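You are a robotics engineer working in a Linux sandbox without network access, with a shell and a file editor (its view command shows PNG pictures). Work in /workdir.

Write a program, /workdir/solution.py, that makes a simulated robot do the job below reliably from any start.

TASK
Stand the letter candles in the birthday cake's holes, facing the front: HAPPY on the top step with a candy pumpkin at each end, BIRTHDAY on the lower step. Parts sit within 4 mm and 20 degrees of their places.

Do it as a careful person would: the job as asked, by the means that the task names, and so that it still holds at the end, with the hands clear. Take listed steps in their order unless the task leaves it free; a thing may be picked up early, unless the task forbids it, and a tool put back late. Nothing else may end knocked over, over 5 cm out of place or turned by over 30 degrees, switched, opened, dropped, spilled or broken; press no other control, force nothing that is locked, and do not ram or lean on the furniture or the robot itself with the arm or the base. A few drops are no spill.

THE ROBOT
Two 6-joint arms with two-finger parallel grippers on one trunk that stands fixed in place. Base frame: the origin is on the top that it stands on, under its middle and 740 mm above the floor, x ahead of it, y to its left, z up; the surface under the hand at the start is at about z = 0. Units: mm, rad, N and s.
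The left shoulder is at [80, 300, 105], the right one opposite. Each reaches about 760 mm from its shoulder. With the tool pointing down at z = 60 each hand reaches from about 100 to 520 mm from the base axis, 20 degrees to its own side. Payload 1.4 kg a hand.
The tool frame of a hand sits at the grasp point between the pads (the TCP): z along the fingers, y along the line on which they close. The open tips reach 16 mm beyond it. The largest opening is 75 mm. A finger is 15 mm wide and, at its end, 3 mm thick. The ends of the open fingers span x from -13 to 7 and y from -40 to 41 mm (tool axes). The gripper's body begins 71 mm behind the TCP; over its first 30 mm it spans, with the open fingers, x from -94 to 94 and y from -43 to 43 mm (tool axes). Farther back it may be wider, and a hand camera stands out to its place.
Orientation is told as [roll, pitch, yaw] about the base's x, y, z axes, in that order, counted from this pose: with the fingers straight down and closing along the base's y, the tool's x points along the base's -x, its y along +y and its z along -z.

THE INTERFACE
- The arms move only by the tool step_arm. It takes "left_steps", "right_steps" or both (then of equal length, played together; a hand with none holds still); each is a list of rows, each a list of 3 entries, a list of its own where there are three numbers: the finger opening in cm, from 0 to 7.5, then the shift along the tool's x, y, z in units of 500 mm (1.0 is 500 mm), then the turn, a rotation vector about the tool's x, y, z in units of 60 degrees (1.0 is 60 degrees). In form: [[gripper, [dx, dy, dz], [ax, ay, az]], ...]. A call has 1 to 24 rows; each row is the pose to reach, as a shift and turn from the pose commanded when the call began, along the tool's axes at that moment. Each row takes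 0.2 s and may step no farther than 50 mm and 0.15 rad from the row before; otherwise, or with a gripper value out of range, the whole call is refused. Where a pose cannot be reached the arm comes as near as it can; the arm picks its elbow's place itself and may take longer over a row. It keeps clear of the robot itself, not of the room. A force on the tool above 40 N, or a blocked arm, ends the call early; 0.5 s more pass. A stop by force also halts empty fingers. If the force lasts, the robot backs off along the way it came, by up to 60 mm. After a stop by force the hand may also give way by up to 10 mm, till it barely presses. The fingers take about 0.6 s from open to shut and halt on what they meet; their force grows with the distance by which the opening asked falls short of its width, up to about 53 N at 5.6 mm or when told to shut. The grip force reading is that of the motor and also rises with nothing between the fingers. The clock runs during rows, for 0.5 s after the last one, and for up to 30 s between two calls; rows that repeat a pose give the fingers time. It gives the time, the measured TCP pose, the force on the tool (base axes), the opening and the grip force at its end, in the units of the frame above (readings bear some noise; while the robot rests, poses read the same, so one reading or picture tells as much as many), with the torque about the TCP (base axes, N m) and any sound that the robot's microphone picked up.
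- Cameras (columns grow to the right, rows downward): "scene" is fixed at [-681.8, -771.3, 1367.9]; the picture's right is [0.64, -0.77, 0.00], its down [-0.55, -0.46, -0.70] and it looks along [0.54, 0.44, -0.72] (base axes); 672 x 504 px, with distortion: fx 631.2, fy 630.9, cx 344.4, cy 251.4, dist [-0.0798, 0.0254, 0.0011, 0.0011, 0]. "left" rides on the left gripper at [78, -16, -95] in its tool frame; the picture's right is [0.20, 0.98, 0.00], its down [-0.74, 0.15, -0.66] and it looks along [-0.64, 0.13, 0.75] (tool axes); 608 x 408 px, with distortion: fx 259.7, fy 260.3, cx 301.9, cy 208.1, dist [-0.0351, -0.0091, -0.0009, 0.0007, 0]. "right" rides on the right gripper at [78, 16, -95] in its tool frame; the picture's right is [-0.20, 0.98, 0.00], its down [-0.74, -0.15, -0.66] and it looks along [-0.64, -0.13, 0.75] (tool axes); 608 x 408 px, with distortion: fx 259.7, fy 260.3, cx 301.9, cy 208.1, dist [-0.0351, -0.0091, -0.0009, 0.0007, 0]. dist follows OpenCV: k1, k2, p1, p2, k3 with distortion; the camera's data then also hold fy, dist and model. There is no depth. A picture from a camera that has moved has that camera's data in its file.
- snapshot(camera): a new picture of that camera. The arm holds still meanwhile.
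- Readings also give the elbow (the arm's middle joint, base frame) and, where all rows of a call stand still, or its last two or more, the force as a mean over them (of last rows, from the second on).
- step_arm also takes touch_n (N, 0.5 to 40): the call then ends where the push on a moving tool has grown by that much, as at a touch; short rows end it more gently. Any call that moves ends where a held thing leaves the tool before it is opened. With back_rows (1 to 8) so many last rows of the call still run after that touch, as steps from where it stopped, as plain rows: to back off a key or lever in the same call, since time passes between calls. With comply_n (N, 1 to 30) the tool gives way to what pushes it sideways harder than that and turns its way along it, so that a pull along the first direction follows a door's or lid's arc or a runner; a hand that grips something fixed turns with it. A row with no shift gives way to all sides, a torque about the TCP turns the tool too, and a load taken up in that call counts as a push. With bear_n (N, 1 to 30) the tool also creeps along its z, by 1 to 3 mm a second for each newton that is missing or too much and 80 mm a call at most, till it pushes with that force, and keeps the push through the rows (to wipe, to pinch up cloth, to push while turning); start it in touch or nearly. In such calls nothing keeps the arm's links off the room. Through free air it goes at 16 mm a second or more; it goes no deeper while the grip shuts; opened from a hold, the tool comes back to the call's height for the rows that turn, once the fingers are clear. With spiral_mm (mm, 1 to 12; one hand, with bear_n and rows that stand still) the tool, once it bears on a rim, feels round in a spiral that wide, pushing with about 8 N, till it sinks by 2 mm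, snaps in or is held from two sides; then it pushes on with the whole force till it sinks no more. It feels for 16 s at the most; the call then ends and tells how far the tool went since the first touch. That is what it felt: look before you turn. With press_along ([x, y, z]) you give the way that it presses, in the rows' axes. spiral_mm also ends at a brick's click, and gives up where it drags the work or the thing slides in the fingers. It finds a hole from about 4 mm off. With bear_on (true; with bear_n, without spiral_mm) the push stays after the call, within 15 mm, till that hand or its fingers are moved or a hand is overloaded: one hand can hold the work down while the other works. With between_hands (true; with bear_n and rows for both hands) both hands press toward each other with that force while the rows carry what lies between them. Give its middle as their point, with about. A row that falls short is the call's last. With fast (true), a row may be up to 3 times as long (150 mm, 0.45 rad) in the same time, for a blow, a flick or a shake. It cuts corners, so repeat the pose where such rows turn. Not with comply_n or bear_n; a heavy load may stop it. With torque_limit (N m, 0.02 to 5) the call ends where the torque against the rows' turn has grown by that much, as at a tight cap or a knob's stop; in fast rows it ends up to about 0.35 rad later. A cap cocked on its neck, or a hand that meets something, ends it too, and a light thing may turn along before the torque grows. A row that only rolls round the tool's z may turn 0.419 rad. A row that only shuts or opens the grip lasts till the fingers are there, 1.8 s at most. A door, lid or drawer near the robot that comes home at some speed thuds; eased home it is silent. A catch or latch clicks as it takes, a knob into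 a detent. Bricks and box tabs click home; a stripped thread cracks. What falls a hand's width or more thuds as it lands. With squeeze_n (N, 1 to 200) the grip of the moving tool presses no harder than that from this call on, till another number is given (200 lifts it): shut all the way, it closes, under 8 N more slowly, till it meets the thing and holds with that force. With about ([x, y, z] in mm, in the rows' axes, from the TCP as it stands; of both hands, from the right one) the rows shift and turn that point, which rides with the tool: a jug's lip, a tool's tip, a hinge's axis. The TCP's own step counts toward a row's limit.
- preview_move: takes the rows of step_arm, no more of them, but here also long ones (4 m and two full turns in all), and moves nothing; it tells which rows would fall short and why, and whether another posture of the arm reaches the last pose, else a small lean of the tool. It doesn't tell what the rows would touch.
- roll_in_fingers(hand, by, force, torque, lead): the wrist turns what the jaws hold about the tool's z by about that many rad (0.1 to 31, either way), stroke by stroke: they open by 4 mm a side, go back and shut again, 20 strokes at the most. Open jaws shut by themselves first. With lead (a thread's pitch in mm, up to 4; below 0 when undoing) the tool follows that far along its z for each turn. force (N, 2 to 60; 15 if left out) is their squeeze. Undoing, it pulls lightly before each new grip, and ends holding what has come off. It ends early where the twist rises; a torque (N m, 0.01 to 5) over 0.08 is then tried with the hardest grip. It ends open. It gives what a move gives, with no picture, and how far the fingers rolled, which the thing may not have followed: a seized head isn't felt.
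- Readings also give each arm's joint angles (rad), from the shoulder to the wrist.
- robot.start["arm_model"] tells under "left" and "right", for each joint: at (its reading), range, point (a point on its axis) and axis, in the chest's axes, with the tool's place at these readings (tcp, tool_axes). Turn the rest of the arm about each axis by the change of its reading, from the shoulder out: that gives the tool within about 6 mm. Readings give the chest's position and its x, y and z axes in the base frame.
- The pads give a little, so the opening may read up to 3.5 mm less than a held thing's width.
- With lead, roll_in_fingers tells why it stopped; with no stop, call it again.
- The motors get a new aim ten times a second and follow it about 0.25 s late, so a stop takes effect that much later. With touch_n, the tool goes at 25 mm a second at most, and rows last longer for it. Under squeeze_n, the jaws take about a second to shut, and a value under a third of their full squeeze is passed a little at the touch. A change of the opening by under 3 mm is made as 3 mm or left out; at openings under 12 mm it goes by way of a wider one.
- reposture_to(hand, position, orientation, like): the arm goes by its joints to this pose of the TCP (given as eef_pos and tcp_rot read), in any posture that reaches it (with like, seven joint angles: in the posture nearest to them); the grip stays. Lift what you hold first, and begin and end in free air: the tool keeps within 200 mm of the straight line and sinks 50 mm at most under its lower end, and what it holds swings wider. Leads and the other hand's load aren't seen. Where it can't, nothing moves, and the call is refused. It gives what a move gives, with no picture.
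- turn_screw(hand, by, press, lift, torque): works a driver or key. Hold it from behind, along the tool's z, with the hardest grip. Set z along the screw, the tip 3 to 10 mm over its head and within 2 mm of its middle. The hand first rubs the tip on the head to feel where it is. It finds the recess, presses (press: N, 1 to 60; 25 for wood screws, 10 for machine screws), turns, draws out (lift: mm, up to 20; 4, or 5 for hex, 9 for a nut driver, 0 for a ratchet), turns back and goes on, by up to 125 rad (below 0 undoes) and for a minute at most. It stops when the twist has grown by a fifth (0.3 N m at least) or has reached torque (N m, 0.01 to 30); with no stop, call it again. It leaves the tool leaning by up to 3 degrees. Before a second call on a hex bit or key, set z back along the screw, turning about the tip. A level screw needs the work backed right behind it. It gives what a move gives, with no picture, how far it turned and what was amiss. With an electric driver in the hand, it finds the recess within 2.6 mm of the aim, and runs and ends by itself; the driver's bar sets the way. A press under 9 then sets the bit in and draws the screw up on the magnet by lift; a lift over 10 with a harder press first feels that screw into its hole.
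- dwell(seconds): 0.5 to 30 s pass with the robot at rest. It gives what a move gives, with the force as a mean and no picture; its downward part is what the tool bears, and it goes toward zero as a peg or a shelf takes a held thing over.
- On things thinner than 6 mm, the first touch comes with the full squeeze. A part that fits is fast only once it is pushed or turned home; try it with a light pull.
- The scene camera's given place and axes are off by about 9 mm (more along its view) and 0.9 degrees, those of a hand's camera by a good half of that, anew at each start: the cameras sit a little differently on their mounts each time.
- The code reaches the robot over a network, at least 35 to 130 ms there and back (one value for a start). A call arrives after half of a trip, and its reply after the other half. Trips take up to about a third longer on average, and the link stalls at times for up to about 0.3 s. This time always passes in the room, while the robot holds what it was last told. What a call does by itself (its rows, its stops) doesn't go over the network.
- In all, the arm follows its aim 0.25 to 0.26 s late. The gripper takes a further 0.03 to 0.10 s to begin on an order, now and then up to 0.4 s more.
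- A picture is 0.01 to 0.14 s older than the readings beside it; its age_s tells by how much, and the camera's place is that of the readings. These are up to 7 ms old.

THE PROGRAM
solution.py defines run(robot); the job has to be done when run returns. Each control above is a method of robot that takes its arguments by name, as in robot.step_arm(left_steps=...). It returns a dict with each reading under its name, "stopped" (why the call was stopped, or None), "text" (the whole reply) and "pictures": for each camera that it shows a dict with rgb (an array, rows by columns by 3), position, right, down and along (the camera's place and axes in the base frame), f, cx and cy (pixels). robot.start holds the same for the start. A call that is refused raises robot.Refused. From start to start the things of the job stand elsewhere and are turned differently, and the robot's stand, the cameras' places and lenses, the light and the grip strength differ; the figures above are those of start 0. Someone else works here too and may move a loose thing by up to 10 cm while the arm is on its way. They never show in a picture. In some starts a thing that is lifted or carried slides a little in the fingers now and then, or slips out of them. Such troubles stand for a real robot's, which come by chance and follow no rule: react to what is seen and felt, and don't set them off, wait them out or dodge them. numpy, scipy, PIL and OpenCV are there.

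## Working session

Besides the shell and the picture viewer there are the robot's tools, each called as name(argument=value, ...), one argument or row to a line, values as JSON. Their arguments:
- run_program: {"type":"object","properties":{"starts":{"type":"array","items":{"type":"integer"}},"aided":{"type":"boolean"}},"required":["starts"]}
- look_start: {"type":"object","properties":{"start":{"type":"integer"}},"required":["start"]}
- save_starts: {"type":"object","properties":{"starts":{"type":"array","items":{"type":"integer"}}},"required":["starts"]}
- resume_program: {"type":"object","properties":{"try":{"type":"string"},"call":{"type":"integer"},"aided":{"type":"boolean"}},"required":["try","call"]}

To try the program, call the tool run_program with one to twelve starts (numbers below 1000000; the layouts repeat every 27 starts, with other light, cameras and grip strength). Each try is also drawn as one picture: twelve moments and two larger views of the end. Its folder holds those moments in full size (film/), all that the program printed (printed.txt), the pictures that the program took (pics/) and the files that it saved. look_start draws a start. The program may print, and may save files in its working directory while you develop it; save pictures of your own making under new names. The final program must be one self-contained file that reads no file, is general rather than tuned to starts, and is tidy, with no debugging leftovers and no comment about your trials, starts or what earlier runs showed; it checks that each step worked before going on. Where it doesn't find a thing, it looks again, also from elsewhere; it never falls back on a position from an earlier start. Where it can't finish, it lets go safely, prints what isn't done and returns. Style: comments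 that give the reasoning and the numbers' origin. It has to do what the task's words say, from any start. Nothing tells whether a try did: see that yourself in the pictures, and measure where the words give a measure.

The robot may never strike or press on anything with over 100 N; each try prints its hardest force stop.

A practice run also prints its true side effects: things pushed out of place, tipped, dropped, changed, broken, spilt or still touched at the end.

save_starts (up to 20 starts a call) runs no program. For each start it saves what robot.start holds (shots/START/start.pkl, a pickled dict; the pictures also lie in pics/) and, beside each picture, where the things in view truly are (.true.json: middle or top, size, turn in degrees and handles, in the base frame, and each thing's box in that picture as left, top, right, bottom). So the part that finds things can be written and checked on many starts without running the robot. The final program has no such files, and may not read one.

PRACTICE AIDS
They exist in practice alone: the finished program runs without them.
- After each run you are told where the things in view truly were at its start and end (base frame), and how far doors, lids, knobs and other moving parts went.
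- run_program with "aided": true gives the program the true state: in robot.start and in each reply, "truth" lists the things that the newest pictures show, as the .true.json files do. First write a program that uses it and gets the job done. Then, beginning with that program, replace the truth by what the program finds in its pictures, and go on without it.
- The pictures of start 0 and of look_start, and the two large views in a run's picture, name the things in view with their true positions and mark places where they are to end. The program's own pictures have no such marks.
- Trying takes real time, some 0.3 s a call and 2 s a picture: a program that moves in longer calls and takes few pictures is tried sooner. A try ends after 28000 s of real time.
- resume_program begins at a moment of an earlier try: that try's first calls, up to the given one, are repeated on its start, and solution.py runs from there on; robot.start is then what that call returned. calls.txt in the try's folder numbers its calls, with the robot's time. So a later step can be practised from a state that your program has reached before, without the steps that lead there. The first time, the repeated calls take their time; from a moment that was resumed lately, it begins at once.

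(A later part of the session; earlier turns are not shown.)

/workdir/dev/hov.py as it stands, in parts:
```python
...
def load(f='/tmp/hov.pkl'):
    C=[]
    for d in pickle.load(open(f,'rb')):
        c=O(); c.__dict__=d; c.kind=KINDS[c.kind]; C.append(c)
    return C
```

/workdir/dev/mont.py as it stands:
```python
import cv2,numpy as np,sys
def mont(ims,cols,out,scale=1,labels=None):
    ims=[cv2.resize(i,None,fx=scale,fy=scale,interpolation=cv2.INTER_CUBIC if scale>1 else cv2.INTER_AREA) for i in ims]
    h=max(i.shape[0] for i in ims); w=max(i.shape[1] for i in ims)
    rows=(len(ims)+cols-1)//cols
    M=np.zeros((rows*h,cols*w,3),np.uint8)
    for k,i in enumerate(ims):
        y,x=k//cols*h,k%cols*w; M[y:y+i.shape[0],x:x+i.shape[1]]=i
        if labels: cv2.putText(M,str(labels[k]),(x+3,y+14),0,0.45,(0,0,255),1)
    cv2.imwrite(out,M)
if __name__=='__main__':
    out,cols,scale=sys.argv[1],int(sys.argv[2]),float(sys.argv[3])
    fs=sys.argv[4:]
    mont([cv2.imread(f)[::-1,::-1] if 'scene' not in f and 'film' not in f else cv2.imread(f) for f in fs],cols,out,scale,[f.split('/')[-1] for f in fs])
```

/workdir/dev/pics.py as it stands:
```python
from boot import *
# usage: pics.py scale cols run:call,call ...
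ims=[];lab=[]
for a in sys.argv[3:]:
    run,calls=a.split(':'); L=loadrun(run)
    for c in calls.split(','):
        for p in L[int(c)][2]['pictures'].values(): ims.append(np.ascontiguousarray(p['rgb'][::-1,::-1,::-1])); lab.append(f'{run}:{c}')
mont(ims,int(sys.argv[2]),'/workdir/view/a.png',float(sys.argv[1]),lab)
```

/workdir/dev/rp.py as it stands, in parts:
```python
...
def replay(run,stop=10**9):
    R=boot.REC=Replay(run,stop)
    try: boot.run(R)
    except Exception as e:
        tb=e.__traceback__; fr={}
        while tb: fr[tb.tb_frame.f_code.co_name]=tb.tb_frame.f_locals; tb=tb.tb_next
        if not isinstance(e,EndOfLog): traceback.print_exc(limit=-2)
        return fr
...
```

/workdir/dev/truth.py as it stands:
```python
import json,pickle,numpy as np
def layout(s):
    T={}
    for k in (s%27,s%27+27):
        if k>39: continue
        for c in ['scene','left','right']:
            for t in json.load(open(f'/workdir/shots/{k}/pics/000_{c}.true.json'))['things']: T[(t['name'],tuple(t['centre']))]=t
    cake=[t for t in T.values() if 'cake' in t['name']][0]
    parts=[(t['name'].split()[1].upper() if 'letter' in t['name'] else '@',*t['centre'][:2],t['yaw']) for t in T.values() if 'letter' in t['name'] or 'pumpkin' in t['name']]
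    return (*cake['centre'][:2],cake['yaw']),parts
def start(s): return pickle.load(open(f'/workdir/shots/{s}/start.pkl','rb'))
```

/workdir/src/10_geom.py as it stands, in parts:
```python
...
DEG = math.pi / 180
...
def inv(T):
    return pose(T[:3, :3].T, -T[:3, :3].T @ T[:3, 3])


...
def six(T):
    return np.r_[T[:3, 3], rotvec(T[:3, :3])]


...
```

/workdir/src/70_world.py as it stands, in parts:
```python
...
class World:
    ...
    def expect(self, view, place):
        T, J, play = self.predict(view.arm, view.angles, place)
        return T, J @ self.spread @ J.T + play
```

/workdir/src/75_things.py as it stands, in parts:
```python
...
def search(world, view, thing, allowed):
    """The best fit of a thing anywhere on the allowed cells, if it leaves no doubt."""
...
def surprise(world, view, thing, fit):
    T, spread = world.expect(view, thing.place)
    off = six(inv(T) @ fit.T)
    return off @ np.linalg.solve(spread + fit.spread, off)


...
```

```bash
cd /workdir && cat src/90_job.py; cat dev/build.sh dev/dbg.py dev/wrap.py dev/rp.py dev/an.py
```

```text
# --------------------------------------------------------------------------------------
# Going about and looking
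# --------------------------------------------------------------------------------------

# Postures as the TCP's bearing (degrees, outward), radius and height, the lean and the roll.
# The first sweep shows the top in front of the robot; the second shows it from elsewhere.
SWEEPS = [[(35, 230, 220, 19, -100), (-5, 210, 220, 19, -60), (-35, 230, 220, 19, -10), (-58, 280, 220, 19, 35)],
          [(60, 260, 260, 30, -70), (15, 260, 260, 35, -10), (-20, 300, 260, 25, 20), (-45, 200, 260, 35, 0)]]


def travel(world, arm, q):
    """Goes to a posture if there is a free way."""
    path = path_to(world, arm, q)
    if path is not None:
        arm.follow(path)
    return path is not None


def park(world, arm):
    q = posture(arm, *SWEEPS[0][0])
    return np.abs(arm.true_angles() - q).max() < 0.2 or travel(world, arm, q)


def go(world, arm, q):
    """Goes to a posture with the other arm out of the way."""
    if not park(world, arm.other):
        park(world, arm)
        park(world, arm.other)
    if not (travel(world, arm, q) or park(world, arm) and travel(world, arm, q)):
        raise Trouble(f"the {arm.name} arm finds no free way")


def look(world, arm, at=None):
    view = arm.look()
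    for thing in sorted(world.things, key=lambda thing: thing is not at):
        track(world, view, thing, insist=thing is at)
    DBG("look", view)
    return view


def sweep(world, stands):
    views = []
    for arm, stand in itertools.product(world.arms, stands):
        with contextlib.suppress(Trouble):
            go(world, arm, posture(arm, *stand))
            views.append(look(world, arm))
            discover(world, views[-1])
    return views


def views_of(world, thing, points):
    """Views of points on a thing, along the way that the letters on it face, each from a new place."""
    tried = []
    for _ in range(6):
        room, screens = Room(world), [(other.pose, other.model.shape) for other in world.things]
        options = [(*option, arm) for arm in world.arms if not arm.held for option in itertools.islice(
            lookouts(room, arm, apply(thing.pose, points), thing.pose[:3, 1], tried, screens), 1)]
        if not options:
            return
        _, q, eye, arm = max(options, key=lambda option: option[0])
        tried.append(eye)
        arm.opening = 0  # shut fingers hide less
        with contextlib.suppress(Trouble):
            go(world, arm, q)
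            view = look(world, arm, thing)
            if thing in view.found:
                yield view


def find_parts(world, views):
    """Looks at the blocks and the cake, from up to three places each, till no part is missing."""
    tours = {thing: views_of(world, thing, thing.model.holes + 20 * UP) for thing in world.things[::-1]}
    for _ in range(3):
        for thing, tour in tours.items():
            if world.missing:
                views += itertools.islice(tour, 1)
                inspect(world, views, thing)
        for block in world.blocks:
            find_strays(world, views, block)
    DBG("survey", world)


def survey(world, robot):
    views = [View(arm, robot.start["pictures"][arm.name]) for arm in world.arms]
    for view in views:
        find_fingers(world, view)
        discover(world, view)
    for arm in world.arms:
        arm.anchor()
        arm.opening = 0
        park(world, arm)
    for stands in SWEEPS:
        if world.missing or world.cake.place is None:
            views += sweep(world, stands)
            find_parts(world, views)
    if world.cake.place is None:
        raise Trouble("the cake was not found")


def overlook(world, arm, thing, tool):
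    """Goes over a tool pose, above all that may stand on the thing, and looks."""
    top = stages(arm, tool, thing.model.height)[-1]
    # Drawn back toward the camera's side as far as it has risen, the hand keeps the thing in sight.
    back = tool[:3, 0] * (1, 1, 0) * min(top[2, 3] - tool[2, 3], 90) / np.linalg.norm(tool[:2, 0])
    room = Room(world)
    for share in (1, 0.6, 0.3, 0):
        T = pose(p=share * back) @ raised(tool, HOVER)
        if arm.spare(T) > 0.05 or share == 0:
            q = way_up(arm, arm.kin.angles(T), thing.model.height)[-1]
            if room.clearance_of(arm, q) > MARGIN - 1:
                break
    go(world, arm, q)
    return look(world, arm, thing)


def watch(world, arm, thing, seat, tried):
    """Brings the other hand's camera to where it sees the held part's face and spike over a seat."""
    watcher, tool = arm.other, thing.pose @ seat @ inv(arm.held.local)
    watcher.opening = 0
    hover = raised(tool, SPIKE)
    postures = [arm.true_angles()] + [arm.kin.angles(T) for T in (tool, stages(arm, tool, thing.model.height)[-1])]
    room = Room(world, limbs=[solid for q in postures for solid in arm.body(q)])
    screens = [(other.pose, other.model.shape) for other in world.things] + arm.body(arm.kin.angles(hover))[:3]
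    screens += [(part.pose, part.kind.bulk) for part in world.parts if part.on]
    points = apply(hover @ arm.held.local, [(0, 0, -21), (0, 0, -17), (0, 0, -10), (-11, 0, 2), (11, 0, 2)])
    for _, q, eye in itertools.islice(lookouts(room, watcher, points, tool[:3, 1], tried, screens), 12):
        if travel(world, watcher, q):
            tried.append(eye)
            DBG("watch", np.linalg.norm(eye - points[0]), eye)
            if thing in look(world, watcher, thing).found:
                return True
    return False


# --------------------------------------------------------------------------------------
# The job
# --------------------------------------------------------------------------------------

def seen_pose(view, thing):
    """A thing's pose for the next short move: as this view shows it, with the arm's error in it."""
    return view.camera @ view.pose_of(thing)


def squared(local, grasp):
    """The pads centre a part between them and turn it flat to them: its pose in the tool then."""
    across = local[:3, :3] @ grasp[:3, 1]
    return pose(rot(np.cross(across, (0, 1, 0))) @ local[:3, :3], local[:3, 3] * (1, 0, 1))


def take(world, part, arm, grasp):
    kind, thing, planned = part.kind, part.on, part.pose
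    height, pads = thing.model.height, apply(inv(grasp), kind.middle)

    def located(view):
        if not confirm(world, view, part):
            world.parts.remove(part)
            raise Trouble(f"the {kind.name} does not show where it stood")
        if apart(part.pose, planned) > 15 or grip_cost(Room(world, part), arm, kind, part.pose @ grasp) == math.inf:
            raise Trouble(f"the {kind.name} stands otherwise than planned")
        return seen_pose(view, thing) @ part.local

    arm.opening = open_for(kind)
    place = located(overlook(world, arm, thing, planned @ grasp))
    # A second look, with the fingers' ends just over the part, tells that nothing was moved meanwhile.
    for T in stages(arm, raised(place @ grasp, HOVER), height)[::-1][:-1] + [raised(place @ grasp, HOVER)]:
        arm.steer(T, pads, 2.0, tries=2)
    view = look(world, arm, thing)
    keep = part.local
    DBG("second", thing in view.found, confirm(world, view, part), six(inv(place) @ seen_pose(view, thing) @ part.local))
    part.local = keep
    tool = place @ grasp
    for T in stages(arm, tool, height)[3::-1]:
        arm.steer(T, pads, 2.0, tries=2)
    miss = arm.steer(tool, pads, 0.8)
    arm.fingers(0)
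    local = inv(arm.tool()) @ place
    DBG("closed", arm, miss, local)
    if not arm.grips(kind):
        arm.fingers(open_for(kind))
        raise Trouble(f"the fingers did not close on the {kind.name}")
    part.on, part.local, arm.held = None, squared(local, grasp), part
    arm.hold = Hold(part)
    for T in stages(arm, tool, height):
        arm.steer(T, pads, 2.0, tries=2)


def line_up(world, arm, thing, seat):
    """Brings the held part's spike into a hole's mouth in steps, and checks its tip from both hands
    after each, as the icing must not be pricked. Gives the tool's pose with the part in its seat."""
    part, planned = arm.held, thing.pose @ seat @ inv(arm.held.local)
    depth, mouth, tried = SPIKE - thing.model.seat, thing.model.mouth, []
    base = seen_pose(overlook(world, arm, thing, planned), thing)

    def aim():
        if apart(thing.pose @ seat @ inv(part.local), planned) > 15:
            raise Trouble(f"the {thing.model.name} has been moved, or the {part.kind.name} has slid")
        return base @ seat @ inv(part.local)

    aim()
    if not watch(world, arm, thing, seat, tried):
        raise Trouble(f"the {arm.other.name} hand finds no place to watch from")
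    for T in stages(arm, raised(aim(), depth + 12), thing.model.height)[::-1][:-2]:
        arm.steer(T, apply(part.local, TIP), 2.0, tries=2)
    gap = 12  # from the tip down to the hole's rim
    for count in range(12):
        left = arm.steer(raised(aim(), depth + gap), apply(part.local, TIP), mouth / 4)
        own, side = look(world, arm, thing), look(world, arm.other, thing)
        if thing not in side.found:
            raise Trouble(f"the {thing.model.name} is out of sight")
        DBG("pair", world, own, side, part, thing, seat)
        base, doubt = sight(world, own, side, thing)
        miss = np.linalg.norm(apply(inv(base @ seat) @ arm.tool() @ part.local, TIP)[:2])
        DBG("down", gap, left, apply(inv(base @ seat) @ arm.tool() @ part.local, TIP) + (0, 0, thing.model.seat), doubt, arm.force)
        if gap < 0 and miss < 0.7 * mouth:
            return aim()
        if gap == 5 and doubt > 1.4 and len(tried) < 3 and watch(world, arm, thing, seat, tried):
            continue
        gap = -2 if gap == 5 and miss < (0.45 + 0.02 * count) * mouth else 5
    raise Trouble(f"the {part.kind.name} could not be lined up with its hole")


def put(world, arm, thing, seat):
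    part = arm.held
    tool, tip = line_up(world, arm, thing, seat), apply(part.local, TIP)
    for height in (9, 5, 2):  # it drops the last 2 mm, so that the hand never presses on the cake
        arm.steer(raised(tool, height), tip, 2, tries=1)
    part.on, part.local, arm.held = thing, seat, None
    arm.fingers(open_for(part.kind))
    for T in stages(arm, tool, thing.model.height)[1:]:
        arm.steer(T, tip, 3.0, tries=1)
    views = itertools.chain([look(world, arm.other, thing)],
                            itertools.islice(views_of(world, thing, apply(seat, box((-8, 8), (0,), (5, 30)))), 2))
    if not any(confirm(world, view, part, 3 * DEG) for view in views):
        world.parts.remove(part)
        raise Trouble(f"the {part.kind.name} does not show in its hole")


def recover(world, known):
    """After a trouble: both arms go up and away, and what has been lost sight of is looked for."""
    for arm in world.arms:
        if arm.held and not arm.grips(arm.held.kind):
            world.parts.remove(arm.held)
            arm.held = None
    withdraw(world)
    if len(world.parts) < known:
        find_parts(world, [])


def withdraw(world):
    for arm in sorted(world.arms, key=lambda arm: lowest(arm, arm.true_angles())) * 2:
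        with contextlib.suppress(Trouble):
            park(world, arm)


def carry_out(world, part, arm, grasp, thing, seat):
    known, aim = len(world.parts), None
    try:
        if not arm.held:
            aim = part.pose @ grasp
            take(world, part, arm, grasp)
        aim = thing.pose @ seat @ grasp
        put(world, arm, thing, seat)
    except Trouble as trouble:
        print(f"Trying again: {trouble}")
        world.failed.append(aim)
        recover(world, known)


def fill(world, hole):
    for _ in range(8):
        move = not filled(world, hole) and choose_move(world, hole)
        if not move:
            break
        carry_out(world, *move)
    for arm in world.arms * 3:  # a part that can't get to its hole goes into any free one
        cost, move = next_move(world, arm.held, None) if arm.held else (math.inf, None)
        if cost < math.inf:
            carry_out(world, arm.held, *move)


def check(world):
    """Looks at the cake from the front till each part on it has shown in its place."""
    unseen = [part for part in world.parts if part.on is world.cake]
    for view in itertools.islice(views_of(world, world.cake, Cake.holes + 20 * UP), 4):
        unseen = [part for part in unseen if not confirm(world, view, part, 3 * DEG)]
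        if not unseen:
            return
    world.parts = [part for part in world.parts if part not in unseen]


def run(robot):
    world = World([Arm(robot, name) for name in ("left", "right")])
    try:
        survey(world, robot)
        for _ in range(2):
            for hole in ORDER:
                fill(world, hole)
            check(world)
            find_parts(world, [])
            if all(filled(world, hole) for hole in ORDER):
                break
    except Trouble as trouble:
        print(f"Stopped: {trouble}")
    withdraw(world)
    undone = [f"{WANTED[hole]} ({'top' if hole < 7 else 'lower'} step)" for hole in ORDER if not filled(world, hole)]
    print("Not done: " + ", ".join(undone) if undone else "All 15 parts stand in their holes.")
cd /workdir; cat src/*.py dev/dbg.py $@ dev/wrap.py > solution.py; python -m pyflakes solution.py 2>/dev/null | head; python -c "import ast;ast.parse(open('solution.py').read())"


# ---- development output
np.set_printoptions(precision=1,suppress=True,linewidth=200)
_NOTES=[]
def _n(): return len(REC.log)-1 if 'REC' in globals() else 0
def DBG(what,*a):
    if what=='look':
        v,=a; v.call=_n(); print(f'[{_n()}] look',v.arm.name,' '.join(f"{t.model.name}:{f.met}/{f.seen}@{t.place[0]:.0f},{t.place[1]:.0f},{t.place[2]/DEG:.0f}" for t,f in v.found.items()))
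        _NOTES.append(dict(what='look',call=_n(),arm=v.arm.name,mount=v.arm.mount,camera=v.camera,opening=v.opening,found={t.model.name:f.T for t,f in v.found.items()},held=v.arm.held and (v.arm.held.kind.name,v.arm.held.local)))
    elif what=='confirm':
        v,p,f=a; print(f'    confirm {p.kind.name} {f.met}/{f.seen}',f.moved[:3],f.moved[3:]/DEG)
        _NOTES.append(dict(what='confirm',call=v.call,kind=p.kind.name,T=f.T,mount=v.arm.mount,opening=v.opening))
    elif what=='hold':
        turn,shift,doubt,left=a; print(f'      hold turn {turn/DEG:.1f} shift',shift,'left',left,end=' ')
    elif what=='route': pass
    elif what=='second': print(f'[{_n()}]  second',a[0],a[1],a[2][:3],a[2][3:]/DEG)
    elif what=='survey':
        w,=a; print('parts',' '.join(f'{p.kind.name}{p.hole}/{yaw_of(p.local)/DEG:.0f}' for p in w.parts),'places',len(w.places))
        for m in w.arms: print(m.name,m.errors[:6]/DEG,m.errors[6:9],m.errors[9:]/DEG)
    elif what=='move':
        hole,p,cost,mv=a
        print(f'[{_n()}] MOVE hole {hole} {p.kind.name} cost {cost:.1f}',*((mv[0].name,'tilt %.0f'%(math.acos(min(1,-mv[1][2,2]))/DEG),mv[2].model.name,mv[3][:3,3],round(yaw_of(mv[3])/DEG)) if mv else ()))
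    elif what=='closed':
        m,miss,before=a; print(f'[{_n()}]  closed width {m.width} miss',miss,'y %.1f'%before[1,3])
    elif what=='pair':
        w,own,side,p,th,seat=a
        def vs(v): return dict(call=v.call,arm=v.arm.name,mount=v.arm.mount,camera=v.camera,opening=v.opening,cast=v.cast,other=[T for T,_ in v.other_arm],expect=w.expect(v,th.place),fit=(v.found[th].T,v.found[th].spread) if th in v.found else None,poses=[v.pose_of(t) for t in w.things])
        _NOTES.append(dict(what='pair',call=own.call,own=vs(own),side=vs(side),kind=p.kind.name,local=p.local,seat=seat,thing=w.things.index(th),places=[t.place.copy() for t in w.things],parts=[(q.kind.name,w.things.index(q.on),q.local) for q in w.parts if q.on]))
    elif what=='hover': print('    hover shift',a[2])
    elif what=='down': print(f'[{_n()}] h{a[0]:.0f} steer',a[1],'tip',a[2],f'doubt {a[3]:.1f} F',a[4])
    else: print(f'[{_n()}]',what,*a)


# ---- development wrapper
import pickle as _pickle, traceback as _tb, time as _time
class _Rec:
    def __init__(s,r): s._r=r; s.start=r.start; s.log=[('start',{},s._strip(r.start))]
    def _strip(s,r):
        r=dict(r); r['pictures']={k:{a:b for a,b in v.items() if a!='rgb'} for k,v in (r.get('pictures') or {}).items()}; return r
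    def __getattr__(s,n):
        f=getattr(s._r,n)
        def g(**k):
            try: r=f(**k)
            except Exception as e:
                s.log.append((n,k,'refused '+str(e))); raise
            s.log.append((n,k,s._strip(r))); return r
        return g if n!='Refused' else f
_run=run
def run(robot):
    global REC
    REC=_Rec(robot); t=_time.time()
    try: _run(REC)
    except Exception: print(_tb.format_exc())
    finally:
        _pickle.dump(REC.log,open('log.pkl','wb')); _pickle.dump(_NOTES,open('notes.pkl','wb')); print('calls',len(REC.log),'real',round(_time.time()-t),'cpu',round(_time.process_time())); print(' '*2600)
from boot import *
import boot,traceback
exec(open('/workdir/dev/dbg.py').read(),boot.__dict__)
def replay(run,stop=10**9):
    R=boot.REC=Replay(run,stop)
    try: boot.run(R)
    except Exception as e:
        tb=e.__traceback__; fr={}
        while tb: fr[tb.tb_frame.f_code.co_name]=tb.tb_frame.f_locals; tb=tb.tb_next
        if not isinstance(e,EndOfLog): traceback.print_exc(limit=-2)
        return fr
if __name__=='__main__': replay(sys.argv[1],*map(int,sys.argv[2:]))
import pickle,sys,re,math,numpy as np
def holes():
    return np.array([(34*(i-3),42,104) for i in range(7)]+[(34*(i-3.5),-44,58) for i in range(8)],float)
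def tr(r):
    return (r.get('truth') or []) if isinstance(r,dict) else []
def rel(c,p):
    a=math.radians(c['yaw']); d=np.array(p['centre'])-[c['centre'][0],c['centre'][1],0]
    return np.array([d[0]*math.cos(a)+d[1]*math.sin(a),-d[0]*math.sin(a)+d[1]*math.cos(a),d[2]])
for run in sys.argv[1:]:
    L=pickle.load(open(f'/workdir/runs/{run}/log.pkl','rb')); txt=open(f'/workdir/runs/{run}/printed.txt').read()
    moves=[(int(m[1]),m[2]) for m in re.finditer(r'\[(\d+)\] MOVE (.*)',txt)]
    print('==',run)
    z=52; cake=None; last={}
    ev={}
    for i,(n,k,r) in enumerate(L):
        for t in tr(r):
            if 'cake' in t['name'] or 'block' in t['name']:
                s=(*t['centre'],t['yaw'])
                o=last.get(t['name'])
                if o is None or abs(s[2]-o[2])>=1 or max(abs(a-b) for a,b in zip(s,o))>=2:
                    if o: ev.setdefault(i,[]).append(f"{t['name'][:12]} {o}->{s}")
                    last[t['name']]=s
        if isinstance(r,dict) and r.get('stopped'): ev.setdefault(i,[]).append(r['stopped'][:100])
    for (a,m),(b,_) in zip(moves,moves[1:]+[(len(L),'')]):
        hole=int(m.split()[1]); kind=m.split()[2]; nm='pumpkin' if kind=='pumpkin' else f'letter {kind.lower()} '
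        tgt=np.array([float(x) for x in re.search(r'\[(.*)\]',m)[1].split()]) if '[' in m else None
        s=''
        snaps=[i for i in range(a+1,min(b+1,len(L))) if L[i][0]=='snapshot']
        for i in snaps[-2:]:
            T=tr(L[i][2]); c=[t for t in T if 'cake' in t['name']]
            if c: cake=c[0]
            P=[t for t in T if nm in t['name']]
            if P and cake and 'cake' in m:
                p=min(P,key=lambda p:np.linalg.norm(rel(cake,p)[:2]-tgt[:2])); d=rel(cake,p)-tgt
                s+=f" |{i}: {d[0]:.0f},{d[1]:.0f},{d[2]:.0f} yaw{(p['yaw']-cake['yaw']+180)%360-180:.0f} tilt{p['tilt']}"
            else: s+=f' |{i}: -'
        print(a,re.sub(r'\s+',' ',m.replace('hole ','').replace('cost ','c')),s)
        for i in range(a+1,b+1):
            for e in ev.get(i,[]): print('      !',i,e)
```

```bash
cd /workdir && ls runs | tail -30 | tr '\n' ' '; cat > /tmp/g.py <<'E'
import pickle,glob,re,collections
C=collections.Counter(); ex={}
for f in sorted(glob.glob('/workdir/runs/01[5-8]*/log.pkl')):
    L=pickle.load(open(f,'rb'))
    for i,(n,k,r) in enumerate(L):
        if isinstance(r,str): key=n+' '+re.sub(r'[-\d.]+','#',r)[:150]; C[key]+=1; ex[key]=(f,i,r[:400]); continue
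        if n=='start': continue
        for line in r['text'].split('\n'):
            if not re.match(r'^(time_s|left_|right_|chest)',line):
                key=n+' '+re.sub(r'[-\d.]+','#',line)[:150]; C[key]+=1; ex[key]=(f,i,line[:400])
for k,v in C.most_common(40): print(v,ex[k][0].split('/')[-2],ex[k][1],ex[k][2])
E
python /tmp/g.py
```

```text
009_start58 009_start61 009_start63 009_start65 010_start0 010_start19 011_start0 012_start0 013_start0 013_start19 014_start0 014_start10 014_start19 014_start2 014_start6 014_start9 015_start28 015_start30 015_start31 015_start34 015_start37 015_start39 016_start0 017_start0 018_start13 018_start14 018_start16 018_start28 018_start31 018_start39 4639 018_start39 1052 left joints allow a turn about the tool's z of: [0.349, -4.014]
3839 018_start39 1055 right joints allow a turn about the tool's z of: [3.84, -0.524]
2250 018_start39 1054 taken
84 017_start0 239 every row is in reach
14 018_start28 1486 stopped in row 2 (left hand): the held thing left the tool; the commanded pose is now the measured one
12 017_start0 238 right hand would fall short: row 24 (row 24: the arm would meet the other arm; short by 12.0 mm and 0.0 rad; no clear posture reaches the last pose from here; it does with the tool turned by [0.017, 0.262, 0.0] rad about the base axes)
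10 017_start0 114 right hand would fall short: row 21, 22, 23, 24 (row 21: the arm would meet the robot's body; short by 5.0 mm and 0.0 rad; no clear posture reaches the last pose from here; it does with the tool turned by [-0.157, 0.506, 0.052] rad about the base axes)
9 017_start0 216 right hand would fall short: row 20, 21, 22, 23, 24 (row 20: the arm would meet the other arm; short by 13.0 mm and 0.0 rad; no clear posture reaches the last pose from here; it does with the tool turned by [0.0, 0.262, 0.0] rad about the base axes)
8 017_start0 72 right hand would fall short: row 23, 24 (row 23: the arm would meet the robot's body; short by 4.0 mm and 0.0 rad; no clear posture reaches the last pose from here; it does with the tool turned by [-0.017, 0.262, 0.0] rad about the base axes)
8 017_start0 241 right hand would fall short: row 17, 18, 19, 20, 21, 22, 23, 24 (row 17: the arm would meet the other arm; short by 4.0 mm and 0.0 rad; no clear posture reaches the last pose from here; it does with the tool turned by [0.087, 0.227, 0.087] rad about the base axes)
8 017_start0 187 right hand would fall short: row 19, 20, 21, 22, 23, 24 (row 19: the arm would meet the other arm; short by 13.0 mm and 0.0 rad; no clear posture reaches the last pose from here; it does with the tool turned by [0.105, 0.244, 0.017] rad about the base axes)
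7 017_start0 62 right hand would fall short: row 20, 21, 22, 23, 24 (row 20: the arm would meet the robot's body; short by 5.0 mm and 0.0 rad; no clear posture reaches the last pose from here)
7 017_start0 240 right hand would fall short: row 23, 24 (row 23: the arm would meet the other arm; short by 11.0 mm and 0.0 rad; no clear posture reaches the last pose from here; it does with the tool turned by [-0.07, 0.244, 0.07] rad about the base axes)
6 017_start0 221 right hand would fall short: row 24 (row 24: joint 4 at its end (1 is at the shoulder); short by 8.0 mm and 0.0 rad; no clear posture reaches the last pose from here; it does with the tool turned by [0.175, 0.192, 0.052] rad about the base axes)
6 017_start0 111 right hand would fall short: row 24 (row 24: the arm would meet the robot's body; short by 10.0 mm and 0.0 rad; no clear posture reaches the last pose from here; it does with the tool turned by [-0.209, 0.157, 0.0] rad about the base axes)
6 017_start0 191 right hand would fall short: row 15, 16, 17, 18, 19, 20, 21, 22, 23, 24 (row 15: the arm would meet the other arm; short by 11.0 mm and 0.0 rad; no clear posture reaches the last pose from here; it does with the tool turned by [0.227, 0.087, 0.087] rad about the base axes)
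5 017_start0 59 right hand would fall short: row 22, 23, 24 (row 22: joint 4 at its end (1 is at the shoulder); short by 4.0 mm and 0.0 rad; no clear posture reaches the last pose from here)
5 017_start0 77 right hand would fall short: row 16, 17, 18, 19, 20, 21, 22, 23, 24 (row 16: the arm would meet the robot's body; short by 6.0 mm and 0.0 rad; no clear posture reaches the last pose from here; it does with the tool turned by [0.436, 0.192, 0.209] rad about the base axes)
5 017_start0 155 right hand would fall short: row 18, 19, 20, 21, 22, 23, 24 (row 18: the arm would meet the other arm; short by 7.0 mm and 0.0 rad; no clear posture reaches the last pose from here; it does with the tool turned by [0.297, -0.332, -0.262] rad about the base axes)
5 017_start0 237 right hand would fall short: row 11, 12, 13, 14, 15, 16, 17, 18, 19, 20, 21, 22, 23, 24 (row 11: the arm would meet the other arm; short by 13.0 mm and 0.0 rad; no clear posture reaches the last pose from here; it does with the tool turned by [0.244, 0.105, 0.017] rad about the base axes)
4 018_start16 1206 right hand out of reach, approached as far as the arm can: row 9 (row 9: the arm would meet the other arm; short by 9.0 mm and 0.017 rad)
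4 017_start0 54 right hand would fall short: row 22, 23, 24 (row 22: the arm would meet the robot's body; short by 4.0 mm and 0.0 rad; no clear posture reaches the last pose from here; it does with the tool turned by [-0.175, 0.471, -0.14] rad about the base axes)
3 017_start0 79 right hand would fall short: row 19, 20, 21, 22, 23, 24 (row 19: the arm would meet the robot's body; short by 4.0 mm and 0.0 rad; no clear posture reaches the last pose from here; it does with the tool turned by [-0.122, 0.506, 0.0] rad about the base axes)
3 017_start0 87 right hand would fall short: row 17, 18, 19, 20, 21, 22, 23, 24 (row 17: the arm would meet the robot's body; short by 11.0 mm and 0.0 rad; no clear posture reaches the last pose from here; it does with the tool turned by [0.227, 0.017, 0.122] rad about the base axes)
3 017_start0 179 right hand would fall short: row 14, 15, 16, 17, 18, 19, 20, 21, 22, 23, 24 (row 14: the arm would meet the other arm; short by 6.0 mm and 0.0 rad; no clear posture reaches the last pose from here; it does with the tool turned by [0.157, 0.192, 0.087] rad about the base axes)
3 017_start0 139 right hand would fall short: row 16, 17, 18, 19, 20, 21, 22, 23, 24 (row 16: the arm would meet the other arm; short by 7.0 mm and 0.0 rad; no clear posture reaches the last pose from here; it does with the tool turned by [0.332, 0.384, 0.122] rad about the base axes)
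3 017_start0 243 right hand would fall short: row 21, 22, 23, 24 (row 21: the arm would meet the other arm; short by 9.0 mm and 0.0 rad; no clear posture reaches the last pose from here; it does with the tool turned by [0.052, 0.262, 0.017] rad about the base axes)
3 018_start16 1207 refused it found no way there; nothing moved
2 018_start28 639 right hand out of reach, approached as far as the arm can: row 1 (row 1: joint 4 at its end (1 is at the shoulder); short by 3.0 mm and 0.017 rad)
2 017_start0 24 right hand would fall short: row 21, 22, 23, 24 (row 21: joint 4, 6 at its end (1 is at the shoulder); short by 10.0 mm and 0.0 rad; no clear posture reaches the last pose from here)
2 017_start0 92 right hand would fall short: row 18, 19, 20, 21, 22, 23, 24 (row 18: the arm would meet the robot's body; short by 4.0 mm and 0.0 rad; no clear posture reaches the last pose from here)
2 017_start0 242 right hand would fall short: row 22, 23, 24 (row 22: the arm would meet the other arm; short by 10.0 mm and 0.0 rad; no clear posture reaches the last pose from here; it does with the tool turned by [0.105, 0.244, 0.0] rad about the base axes)
2 018_start16 68 left hand out of reach, approached as far as the arm can: row 1 (row 1: the arm would meet the other arm; short by 33.0 mm and 0.052 rad)
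2 018_start16 1208 the left forearm leant on something, up to 11 N
1 015_start28 341 stops so far: 1, the hardest at 40 N
1 015_start28 341 stopped in row 2 (left hand): the force on the tool passed its limit at 40 N (the readings are from after the stop); the commanded pose is now the measured one
1 015_start28 342 stops so far: 1, the hardest at 40 N
1 015_start39 323 right hand out of reach, approached as far as the arm can: row 1 (row 1: the arm would meet the robot's body; short by 8.0 mm and 0.0 rad)
1 017_start0 11 right hand would fall short: row 16, 17, 18, 19, 20, 21, 22, 23, 24 (row 16: joint 4 at its end (1 is at the shoulder); short by 10.0 mm and 0.0 rad; no clear posture reaches the last pose from here)
1 017_start0 17 right hand would fall short: row 19, 20, 21, 22, 23, 24 (row 19: joint 4 at its end (1 is at the shoulder); short by 11.0 mm and 0.0 rad; no clear posture reaches the last pose from here; it does with the tool turned by [0.297, -0.401, -0.175] rad about the base axes)
```

```bash
cd /workdir && cat > /tmp/g.py <<'E'
import pickle,glob,re,collections
for run in ('018_start16','018_start28'):
    L=pickle.load(open(f'/workdir/runs/{run}/log.pkl','rb'))
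    for i,(n,k,r) in enumerate(L):
        if isinstance(r,str): print(run,i,n,r[:200]); continue
        if n=='start': continue
        for line in r['text'].split('\n'):
            if re.search('out of reach|leant',line): print(run,i,n,r['stopped'],line[:220], [len(v) for kk,v in k.items() if kk.endswith('steps')])
E
python /tmp/g.py; grep -n "Trying" runs/018_start16/printed.txt runs/018_start31/printed.txt runs/018_start13/printed.txt runs/018_start14/printed.txt runs/018_start39/printed.txt; sed -n 1,30p runs/018_start16/printed.txt
```

```text
018_start16 31 step_arm None right hand out of reach, approached as far as the arm can: row 1 (row 1: the arm would meet the other arm; short by 6.0 mm and 0.017 rad) [2]
018_start16 55 step_arm None right hand out of reach, approached as far as the arm can: row 15 (row 15: the arm would meet the other arm; short by 27.0 mm and 0.052 rad) [18]
018_start16 66 step_arm None left hand out of reach, approached as far as the arm can: row 2 (row 2: the arm would meet the other arm; short by 23.0 mm and 0.035 rad) [24]
018_start16 67 reposture_to refused it found no way there; nothing moved
018_start16 68 step_arm None left hand out of reach, approached as far as the arm can: row 1 (row 1: the arm would meet the other arm; short by 33.0 mm and 0.052 rad) [24]
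018_start16 69 reposture_to refused it found no way there; nothing moved
018_start16 1206 step_arm None right hand out of reach, approached as far as the arm can: row 9 (row 9: the arm would meet the other arm; short by 9.0 mm and 0.017 rad) [15]
018_start16 1206 step_arm None the left forearm leant on something, up to 11 N [15]
018_start16 1207 reposture_to refused it found no way there; nothing moved
018_start16 1208 step_arm None the left forearm leant on something, up to 11 N [11]
018_start16 1219 step_arm refused row 1 steps farther than a row can; nothing moved
018_start28 639 step_arm None right hand out of reach, approached as far as the arm can: row 1 (row 1: joint 4 at its end (1 is at the shoulder); short by 3.0 mm and 0.017 rad) [2]
runs/018_start16/printed.txt:17:Trying again: the right arm was stopped: out of reach
runs/018_start16/printed.txt:25:Trying again: the right arm was stopped: out of reach
runs/018_start16/printed.txt:28:Trying again: the left hand finds no place to watch from
runs/018_start16/printed.txt:31:Trying again: the left hand finds no place to watch from
runs/018_start16/printed.txt:34:Trying again: the left arm was stopped: out of reach
runs/018_start16/printed.txt:402:Trying again: the cake has been moved, or the Y has slid
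runs/018_start16/printed.txt:415:Trying again: the cake is out of sight
runs/018_start16/printed.txt:437:Trying again: the cake has been moved, or the Y has slid
runs/018_start16/printed.txt:444:Trying again: the cake is out of sight
runs/018_start16/printed.txt:471:Trying again: the right hand finds no place to watch from
runs/018_start16/printed.txt:492:Trying again: the cake is out of sight
runs/018_start16/printed.txt:502:Trying again: the cake is out of sight
runs/018_start31/printed.txt:376:Trying again: the cake is out of sight
runs/018_start31/printed.txt:402:Trying again: the right hand finds no place to watch from
runs/018_start13/printed.txt:90:Trying again: the cake has been moved, or the P has slid
[6] look left 
[8] look left cake:217/218@289,36,-92
[10] look left cake:186/187@287,37,-92
[12] look left cake:178/187@293,43,-91 block:75/81@332,-308,57
[15] look right cake:133/144@294,44,-91 block:68/68@333,-306,57
[17] look right cake:179/192@294,45,-90 block:59/61@334,-304,57
[19] look right cake:211/232@295,45,-90
[21] look right cake:183/216@294,45,-90 block:52/53@334,-304,57 block:51/51@303,376,91
[24] look left block:49/49@303,376,91
[27] look left block:55/55@334,-305,57
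parts P4/-171 B5/-179 A7/-177 D6/-178 Y3/-169 R2/-170 A0/167 pumpkin1/90 P1/173 I0/176 H6/170 H2/171 T7/-178 Y3/-176 pumpkin4/60 places 3
left [ 1.8 -0.7  0.5  1.3 -1.2 -1. ] [ 2.  -0.4 -6.6] [-0.9  0.7 -0.2  0.7  0.2  1.2]
right [ 1.1 -0.4 -0.6 -1.5  0.5 -3.7] [ 2.2  0.7 -7.8] [-0.4 -0.4  0.   0.2  0.3  1. ]
[27] MOVE hole 1 H cost 22.5 right tilt 32 cake [-68.  42. 108.] 0
[29] look right block:40/52@335,-304,57 cake:109/144@295,45,-90
    confirm H 68/77 [-0.6 -0.2 -0.6] [ 0.6 -0.1 -0. ]
Trying again: the right arm was stopped: out of reach
[33] MOVE hole 1 H cost 29.8 right tilt 32 cake [-68.  42. 108.] 0
[35] look right block:67/72@335,-304,57
    confirm H 58/77 [-0.8 -0.2 -0. ] [ 0.5 -0.2 -1.7]
[40] look right block:34/37@335,-304,57
    confirm H 69/79 [-1.4  0.4 -0.5] [0.2 0.3 0.3]
[40]  second True True [-0.9  1.5 -0.2] [0.2 0.3 0.1]
[46]  closed width 8.6 miss [ 0.2 -0.4  0.1] y 0.1
Trying again: the right arm was stopped: out of reach
[57] MOVE hole 1 H cost 20.0 right tilt 32 cake [-34.  42. 108.] 0
[59] look right cake:73/82@294,45,-90
Trying again: the left hand finds no place to watch from
[60] MOVE hole 1 H cost 20.0 right tilt 32 cake [  0.  42. 108.] 0
[62] look right cake:90/95@294,45,-91
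```

```bash
cd /workdir && cat dev/boot.py dev/sub.py; sed -n 78,100p runs/018_start13/printed.txt | cut -c1-200; sed -n 366,380p runs/018_start31/printed.txt | cut -c1-200
```

```text
import glob,json,pickle,sys,os,time
def DBG(*a): pass
for f in sorted(x[:-3] for x in os.listdir('/workdir/src') if x.endswith('.py')): exec(open(f'/workdir/src/{f}.py').read())
from mont import mont
from truth import layout
np.set_printoptions(precision=2,suppress=True,linewidth=200)
def loadrun(run):
    """list of (name,kwargs,reply) with pictures filled in"""
    d=f'/workdir/runs/{run}'; L=pickle.load(open(d+'/log.pkl','rb'))
    F={c:sorted(glob.glob(f'{d}/pics/*_{c}.png'),key=lambda f:int(os.path.basename(f).split('_')[0])) for c in('left','right','scene')}
    for i,(n,k,r) in enumerate(L):
        if isinstance(r,dict):
            for c,p in r['pictures'].items(): p['file']=F[c].pop(0); p['rgb']=cv2.imread(p['file'])[...,::-1]
    return L
class R0:
    def __init__(s,st): s.start=st
def surveys():
    out={}
    for d in sorted(glob.glob('/workdir/runs/009_*')):
        L=loadrun(os.path.basename(d)); s=int(d.split('start')[1]); pics=[]
        for n,k,r in L:
            if n=='snapshot': pics.append((k['camera'],r['pictures'][k['camera']],last[k['camera']+'_width']))
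            else: last=r
        out[s]=(L[0][2],pics)
    import logs
    for run,s in(('005_start3',3),('006_start15',15)):
        S=logs.snaps(run,['block','cake']); out[s]=(pickle.load(open(f'/workdir/shots/{s}/start.pkl','rb')),[(x['h'],x['pic'],x['r'][x['h']+'_width']) for x in S if x['h']!='scene'])
    return out
def blocks_of(parts):
    out=[]
    for sg in(1,-1):
        P=np.array([p[1:3] for p in parts if p[2]*sg>0 and p[0]!='@']); best=None
        H=np.array([(u,v) for u in(-84,-28,28,84) for v in(-40,40)])
        for yaw in np.arange(-140,-40,0.25):
            Q=H@rot([0,0,yaw*DEG])[:2,:2].T
            for h in Q:
                c=P[0]-h
                d=P[:,None]-(Q+c)[None]; j=np.linalg.norm(d,axis=2).argmin(1); e=d[np.arange(len(P)),j]; c=c+e.mean(0); e=((e-e.mean(0))**2).sum()
                if best is None or e<best[0]: best=(e,c,yaw)
        out.append(upright(*best[1],best[2]*DEG))
    return out
def draw(pic,T,groups,im=None,k=2):
    if im is None: im=cv2.resize(pic.rgb[...,::-1].astype(np.uint8),None,fx=k,fy=k,interpolation=cv2.INTER_CUBIC)
    for j,g in enumerate(groups):
        P=apply(T,g[0]); P=P[pic.shows(P)]
        for u in pic.px(P): cv2.circle(im,tuple(np.round((u+.5)*k-.5).astype(int)),1,[(255,0,0),(0,255,0),(0,0,255),(255,0,255),(255,255,0)][j%5],-1)
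    return im
class EndOfLog(Exception): pass
class Replay:
    """plays a try's replies back, whatever is asked"""
    class Refused(Exception): pass
    def __init__(s,run,stop=10**9): s.L=loadrun(run); s.start=s.L[0][2]; s.log=[0]; s.stop=stop
    def __getattr__(s,n):
        def f(**k):
            i=len(s.log)
            if i>=min(len(s.L),s.stop): raise EndOfLog()
            if s.L[i][0]!=n:
                if n!='snapshot' and s.L[i][0]=='snapshot': return next(r for m,_,r in s.L[i::-1] if m!='snapshot')
                while n=='snapshot' and s.L[i][0]!=n:
                    s.log.append(0); i+=1
                    if i>=len(s.L): raise EndOfLog()
            s.log.append(0); return s.L[i][2]
        return f
def truth_of(r):
    t=r.get('truth'); return (t['things'] if isinstance(t,dict) else t) or []
def sub(p,*pairs):
    p=p if p.startswith('/') else '/workdir/src/'+p; s=open(p).read()
    for a,b in pairs:
        assert a in s,(p,a)
        s=s.replace(a,b)
    open(p,'w').write(s)
def between(p,a,b,new):
    p=p if p.startswith('/') else '/workdir/src/'+p; s=open(p).read(); i=s.index(a); j=s.index(b,i) if b else len(s)
    open(p,'w').write(s[:i]+new+s[j:])
[187] look left cake:88/93@329,-92,-162
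      hold turn -0.0 shift [ 0.7 -0.7] left [ 0.2 -0.4] [187] h-2 steer [0.4 0.4 0.5] tip [ 0.7  0.9 -2.9] doubt 0.0 F [6.3 2.8 2.7]
[196] look left cake:86/90@329,-92,-162
    confirm A 85/86 [-0.9  0.1  0.1] [ 0.3 -0.7  3.4]
[196] MOVE hole 3 P cost 25.5 right tilt 20 cake [  0.  42. 108.] 0
[200] look right block:84/86@384,-439,89 cake:94/112@318,-73,-162
    confirm P 65/75 [-0.2  0.6  0.2] [1.1 0.6 4.6]
[205] look right block:79/81@384,-439,89
    confirm P 79/79 [-0.5 -0.3 -0.2] [-0.3  0.3  0.8]
[205]  second True True [ 1.  -0.  -0.1] [-0.3  0.2  0.5]
[211]  closed width 8.4 miss [ 0.1  0.6 -0.4] y 0.1
[220] look right cake:79/86@328,-92,-162 block:60/75@384,-439,89 block:76/85@345,211,100
Trying again: the cake has been moved, or the P has slid
[221] MOVE hole 3 P cost 11.0 right tilt 20 cake [  0.  42. 108.] 0
[223] look right cake:81/82@329,-92,-162 block:69/85@385,-440,89 block:69/78@345,211,100
[224] watch 226.5659517427711 [283.9  68.3 198.5]
[225] look left cake:123/128@329,-92,-162
[230] look right cake:61/61@329,-92,-162
[231] look left cake:122/128@329,-93,-162
      hold turn 0.0 shift [ 0.8 -0.9] left [0.2 0.3] [231] h12 steer [ 0.5 -0.6 -0.5] tip [ 1.  -0.8 13.5] doubt 0.0 F [5.7 3.1 3.9]
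[233] look right cake:62/62@329,-92,-162
[234] look left cake:123/127@329,-93,-162
      hold turn -0.0 shift [ 0.9 -1. ] left [0.2 0. ] [234] h5 steer [ 0.7 -0.3 -0. ] tip [ 0.6 -0.3  5.1] doubt 0.0 F [5.6 2.6 3.3]
[939] watch 359.48488870821063 [142.7   0.5 304.1]
[940] look right cake:43/56@325,22,90 block:54/73@377,370,107
[950] look left cake:48/49@325,22,90
[951] look right cake:42/56@325,22,90 block:58/75@377,370,107
      hold turn 0.3 shift [ 1.4 -1.2] left [ 0.7 -0.4] [951] h12 steer [ 0.1 -0.6  0.4] tip [ 3.6 -0.1 12.5] doubt 0.5 F [ 1.1 -0.6 -0.4]
[955] look left cake:46/47@325,22,90
[956] look right cake:38/54@325,22,90 block:62/75@377,370,107
      hold turn 0.3 shift [ 1.5 -1.3] left [-0.3 -0.4] [956] h5 steer [-0.8  0.5  0.3] tip [ 1.  -2.   3.8] doubt 0.4 F [ 4.8 -0.3  2.3]
[960] look left cake:46/47@325,22,90
[961] look right block:64/76@377,370,107
Trying again: the cake is out of sight
[964] MOVE hole 14 Y cost 25.8 left tilt 20 block [-84. -40.  28.] -30
[966] look left block:84/90@377,369,107 cake:54/65@324,27,89
[968] watch 387.95084796585877 [137.1 133.9 206.6]
[969] look right block:122/160@377,369,107
```

```bash
cd /workdir/dev && export OMP_NUM_THREADS=1 && cat > /tmp/t.py <<'E'
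import sys; sys.path.insert(0,'/workdir/dev')
from rp import *
import boot,io,contextlib
orig=boot.fit_thing
def spy(world,view,thing,guess,spread):
    f=orig(world,view,thing,guess,spread)
    if len(boot.REC.log)-1==200 and thing is world.cake:
        T,sp=world.expect(view,thing.place)
        print('FIT',f.met,f.seen,'guess',six(inv(T)@guess)[:3],'->',six(inv(T)@f.T)[:3],six(inv(T)@f.T)[3:]/DEG,'sd',np.sqrt(np.diag(f.spread))[:3],'exp sd',np.sqrt(np.diag(sp))[:3],'surp',boot.surprise(world,view,thing,f),file=sys.stderr)
    return f
boot.fit_thing=spy
with contextlib.redirect_stdout(io.StringIO()): replay('018_start13',202)
E
python /tmp/t.py; python pics.py 1 1 018_start13:200
```

```text
FIT 71 107 guess [0. 0. 0.] -> [ 3.2 -1.9 -0.9] [-0.1 -0.1  0.4] sd [0.4 1.  0.5] exp sd [1.5 1.3 1.3] surp 6.08704066957939
FIT 78 155 guess [ 41.6 -20.9  -0. ] -> [ 64.2 -49.8 -17.7] [  6.2   4.8 -87.1] sd [1.7 0.4 0.4] exp sd [1.5 1.3 1.3] surp 109993.83748721094
FIT 81 155 guess [ 64.2 -49.8 -17.7] -> [ 64.6 -51.6 -18.5] [  6.2   4.8 -87. ] sd [1.5 0.4 0.4] exp sd [1.5 1.3 1.3] surp 112046.241955695
FIT 84 182 guess [ 46.1 -29.7  -0. ] -> [ 64.9 -47.6 -19.7] [ 5.5 -7.2 93. ] sd [1.4 0.4 0.4] exp sd [1.5 1.3 1.3] surp 126012.3609929551
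FIT 96 175 guess [ 64.9 -47.6 -19.7] -> [ 65.6 -41.3 -22. ] [ 6.8 -8.6 93.5] sd [1.6 0.3 0.3] exp sd [1.5 1.3 1.3] surp 181359.53732643323
FIT 93 112 guess [-1.  29.5 -0. ] -> [  7.    3.  -13.6] [ 8.  -0.9  3.2] sd [0.3 1.5 0.5] exp sd [1.5 1.3 1.3] surp 478.31158677403965
FIT 94 112 guess [  7.    3.  -13.6] -> [  7.1   3.7 -13.9] [ 8.3 -0.9  3.3] sd [0.3 1.4 0.5] exp sd [1.5 1.3 1.3] surp 558.6086501710627
FIT 94 112 guess [ 28.3 -16.7   0. ] -> [  7.1   2.3 -13.7] [ 7.9 -0.9  3.3] sd [0.3 1.5 0.5] exp sd [1.5 1.3 1.3] surp 483.19756961208566
FIT 94 112 guess [  7.1   2.3 -13.7] -> [  7.1   3.6 -13.9] [ 8.3 -0.9  3.3] sd [0.2 1.4 0.5] exp sd [1.5 1.3 1.3] surp 552.7216024428516
FIT 65 108 guess [-26.9   1.8 -14.6] -> [-24.8   4.8 -13.6] [ 8.4 -0.4  1.8] sd [2.2 2.1 0.6] exp sd [1.5 1.3 1.3] surp 667.4165523407459
FIT 66 109 guess [-24.8   4.8 -13.6] -> [-23.1   6.7 -13.3] [ 8.6 -0.2  1.1] sd [2.2 2.1 0.6] exp sd [1.5 1.3 1.3] surp 608.4313831858547
FIT 73 112 guess [ 41.    5.7 -13.2] -> [ 39.4   7.3 -13.1] [ 8.6 -0.5  1.9] sd [1.6 1.7 0.5] exp sd [1.5 1.3 1.3] surp 1002.4687194781295
FIT 74 112 guess [ 39.4   7.3 -13.1] -> [ 36.9   7.8 -13.2] [ 8.7 -0.4  1.3] sd [1.7 1.7 0.5] exp sd [1.5 1.3 1.3] surp 1041.4303237913534
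```

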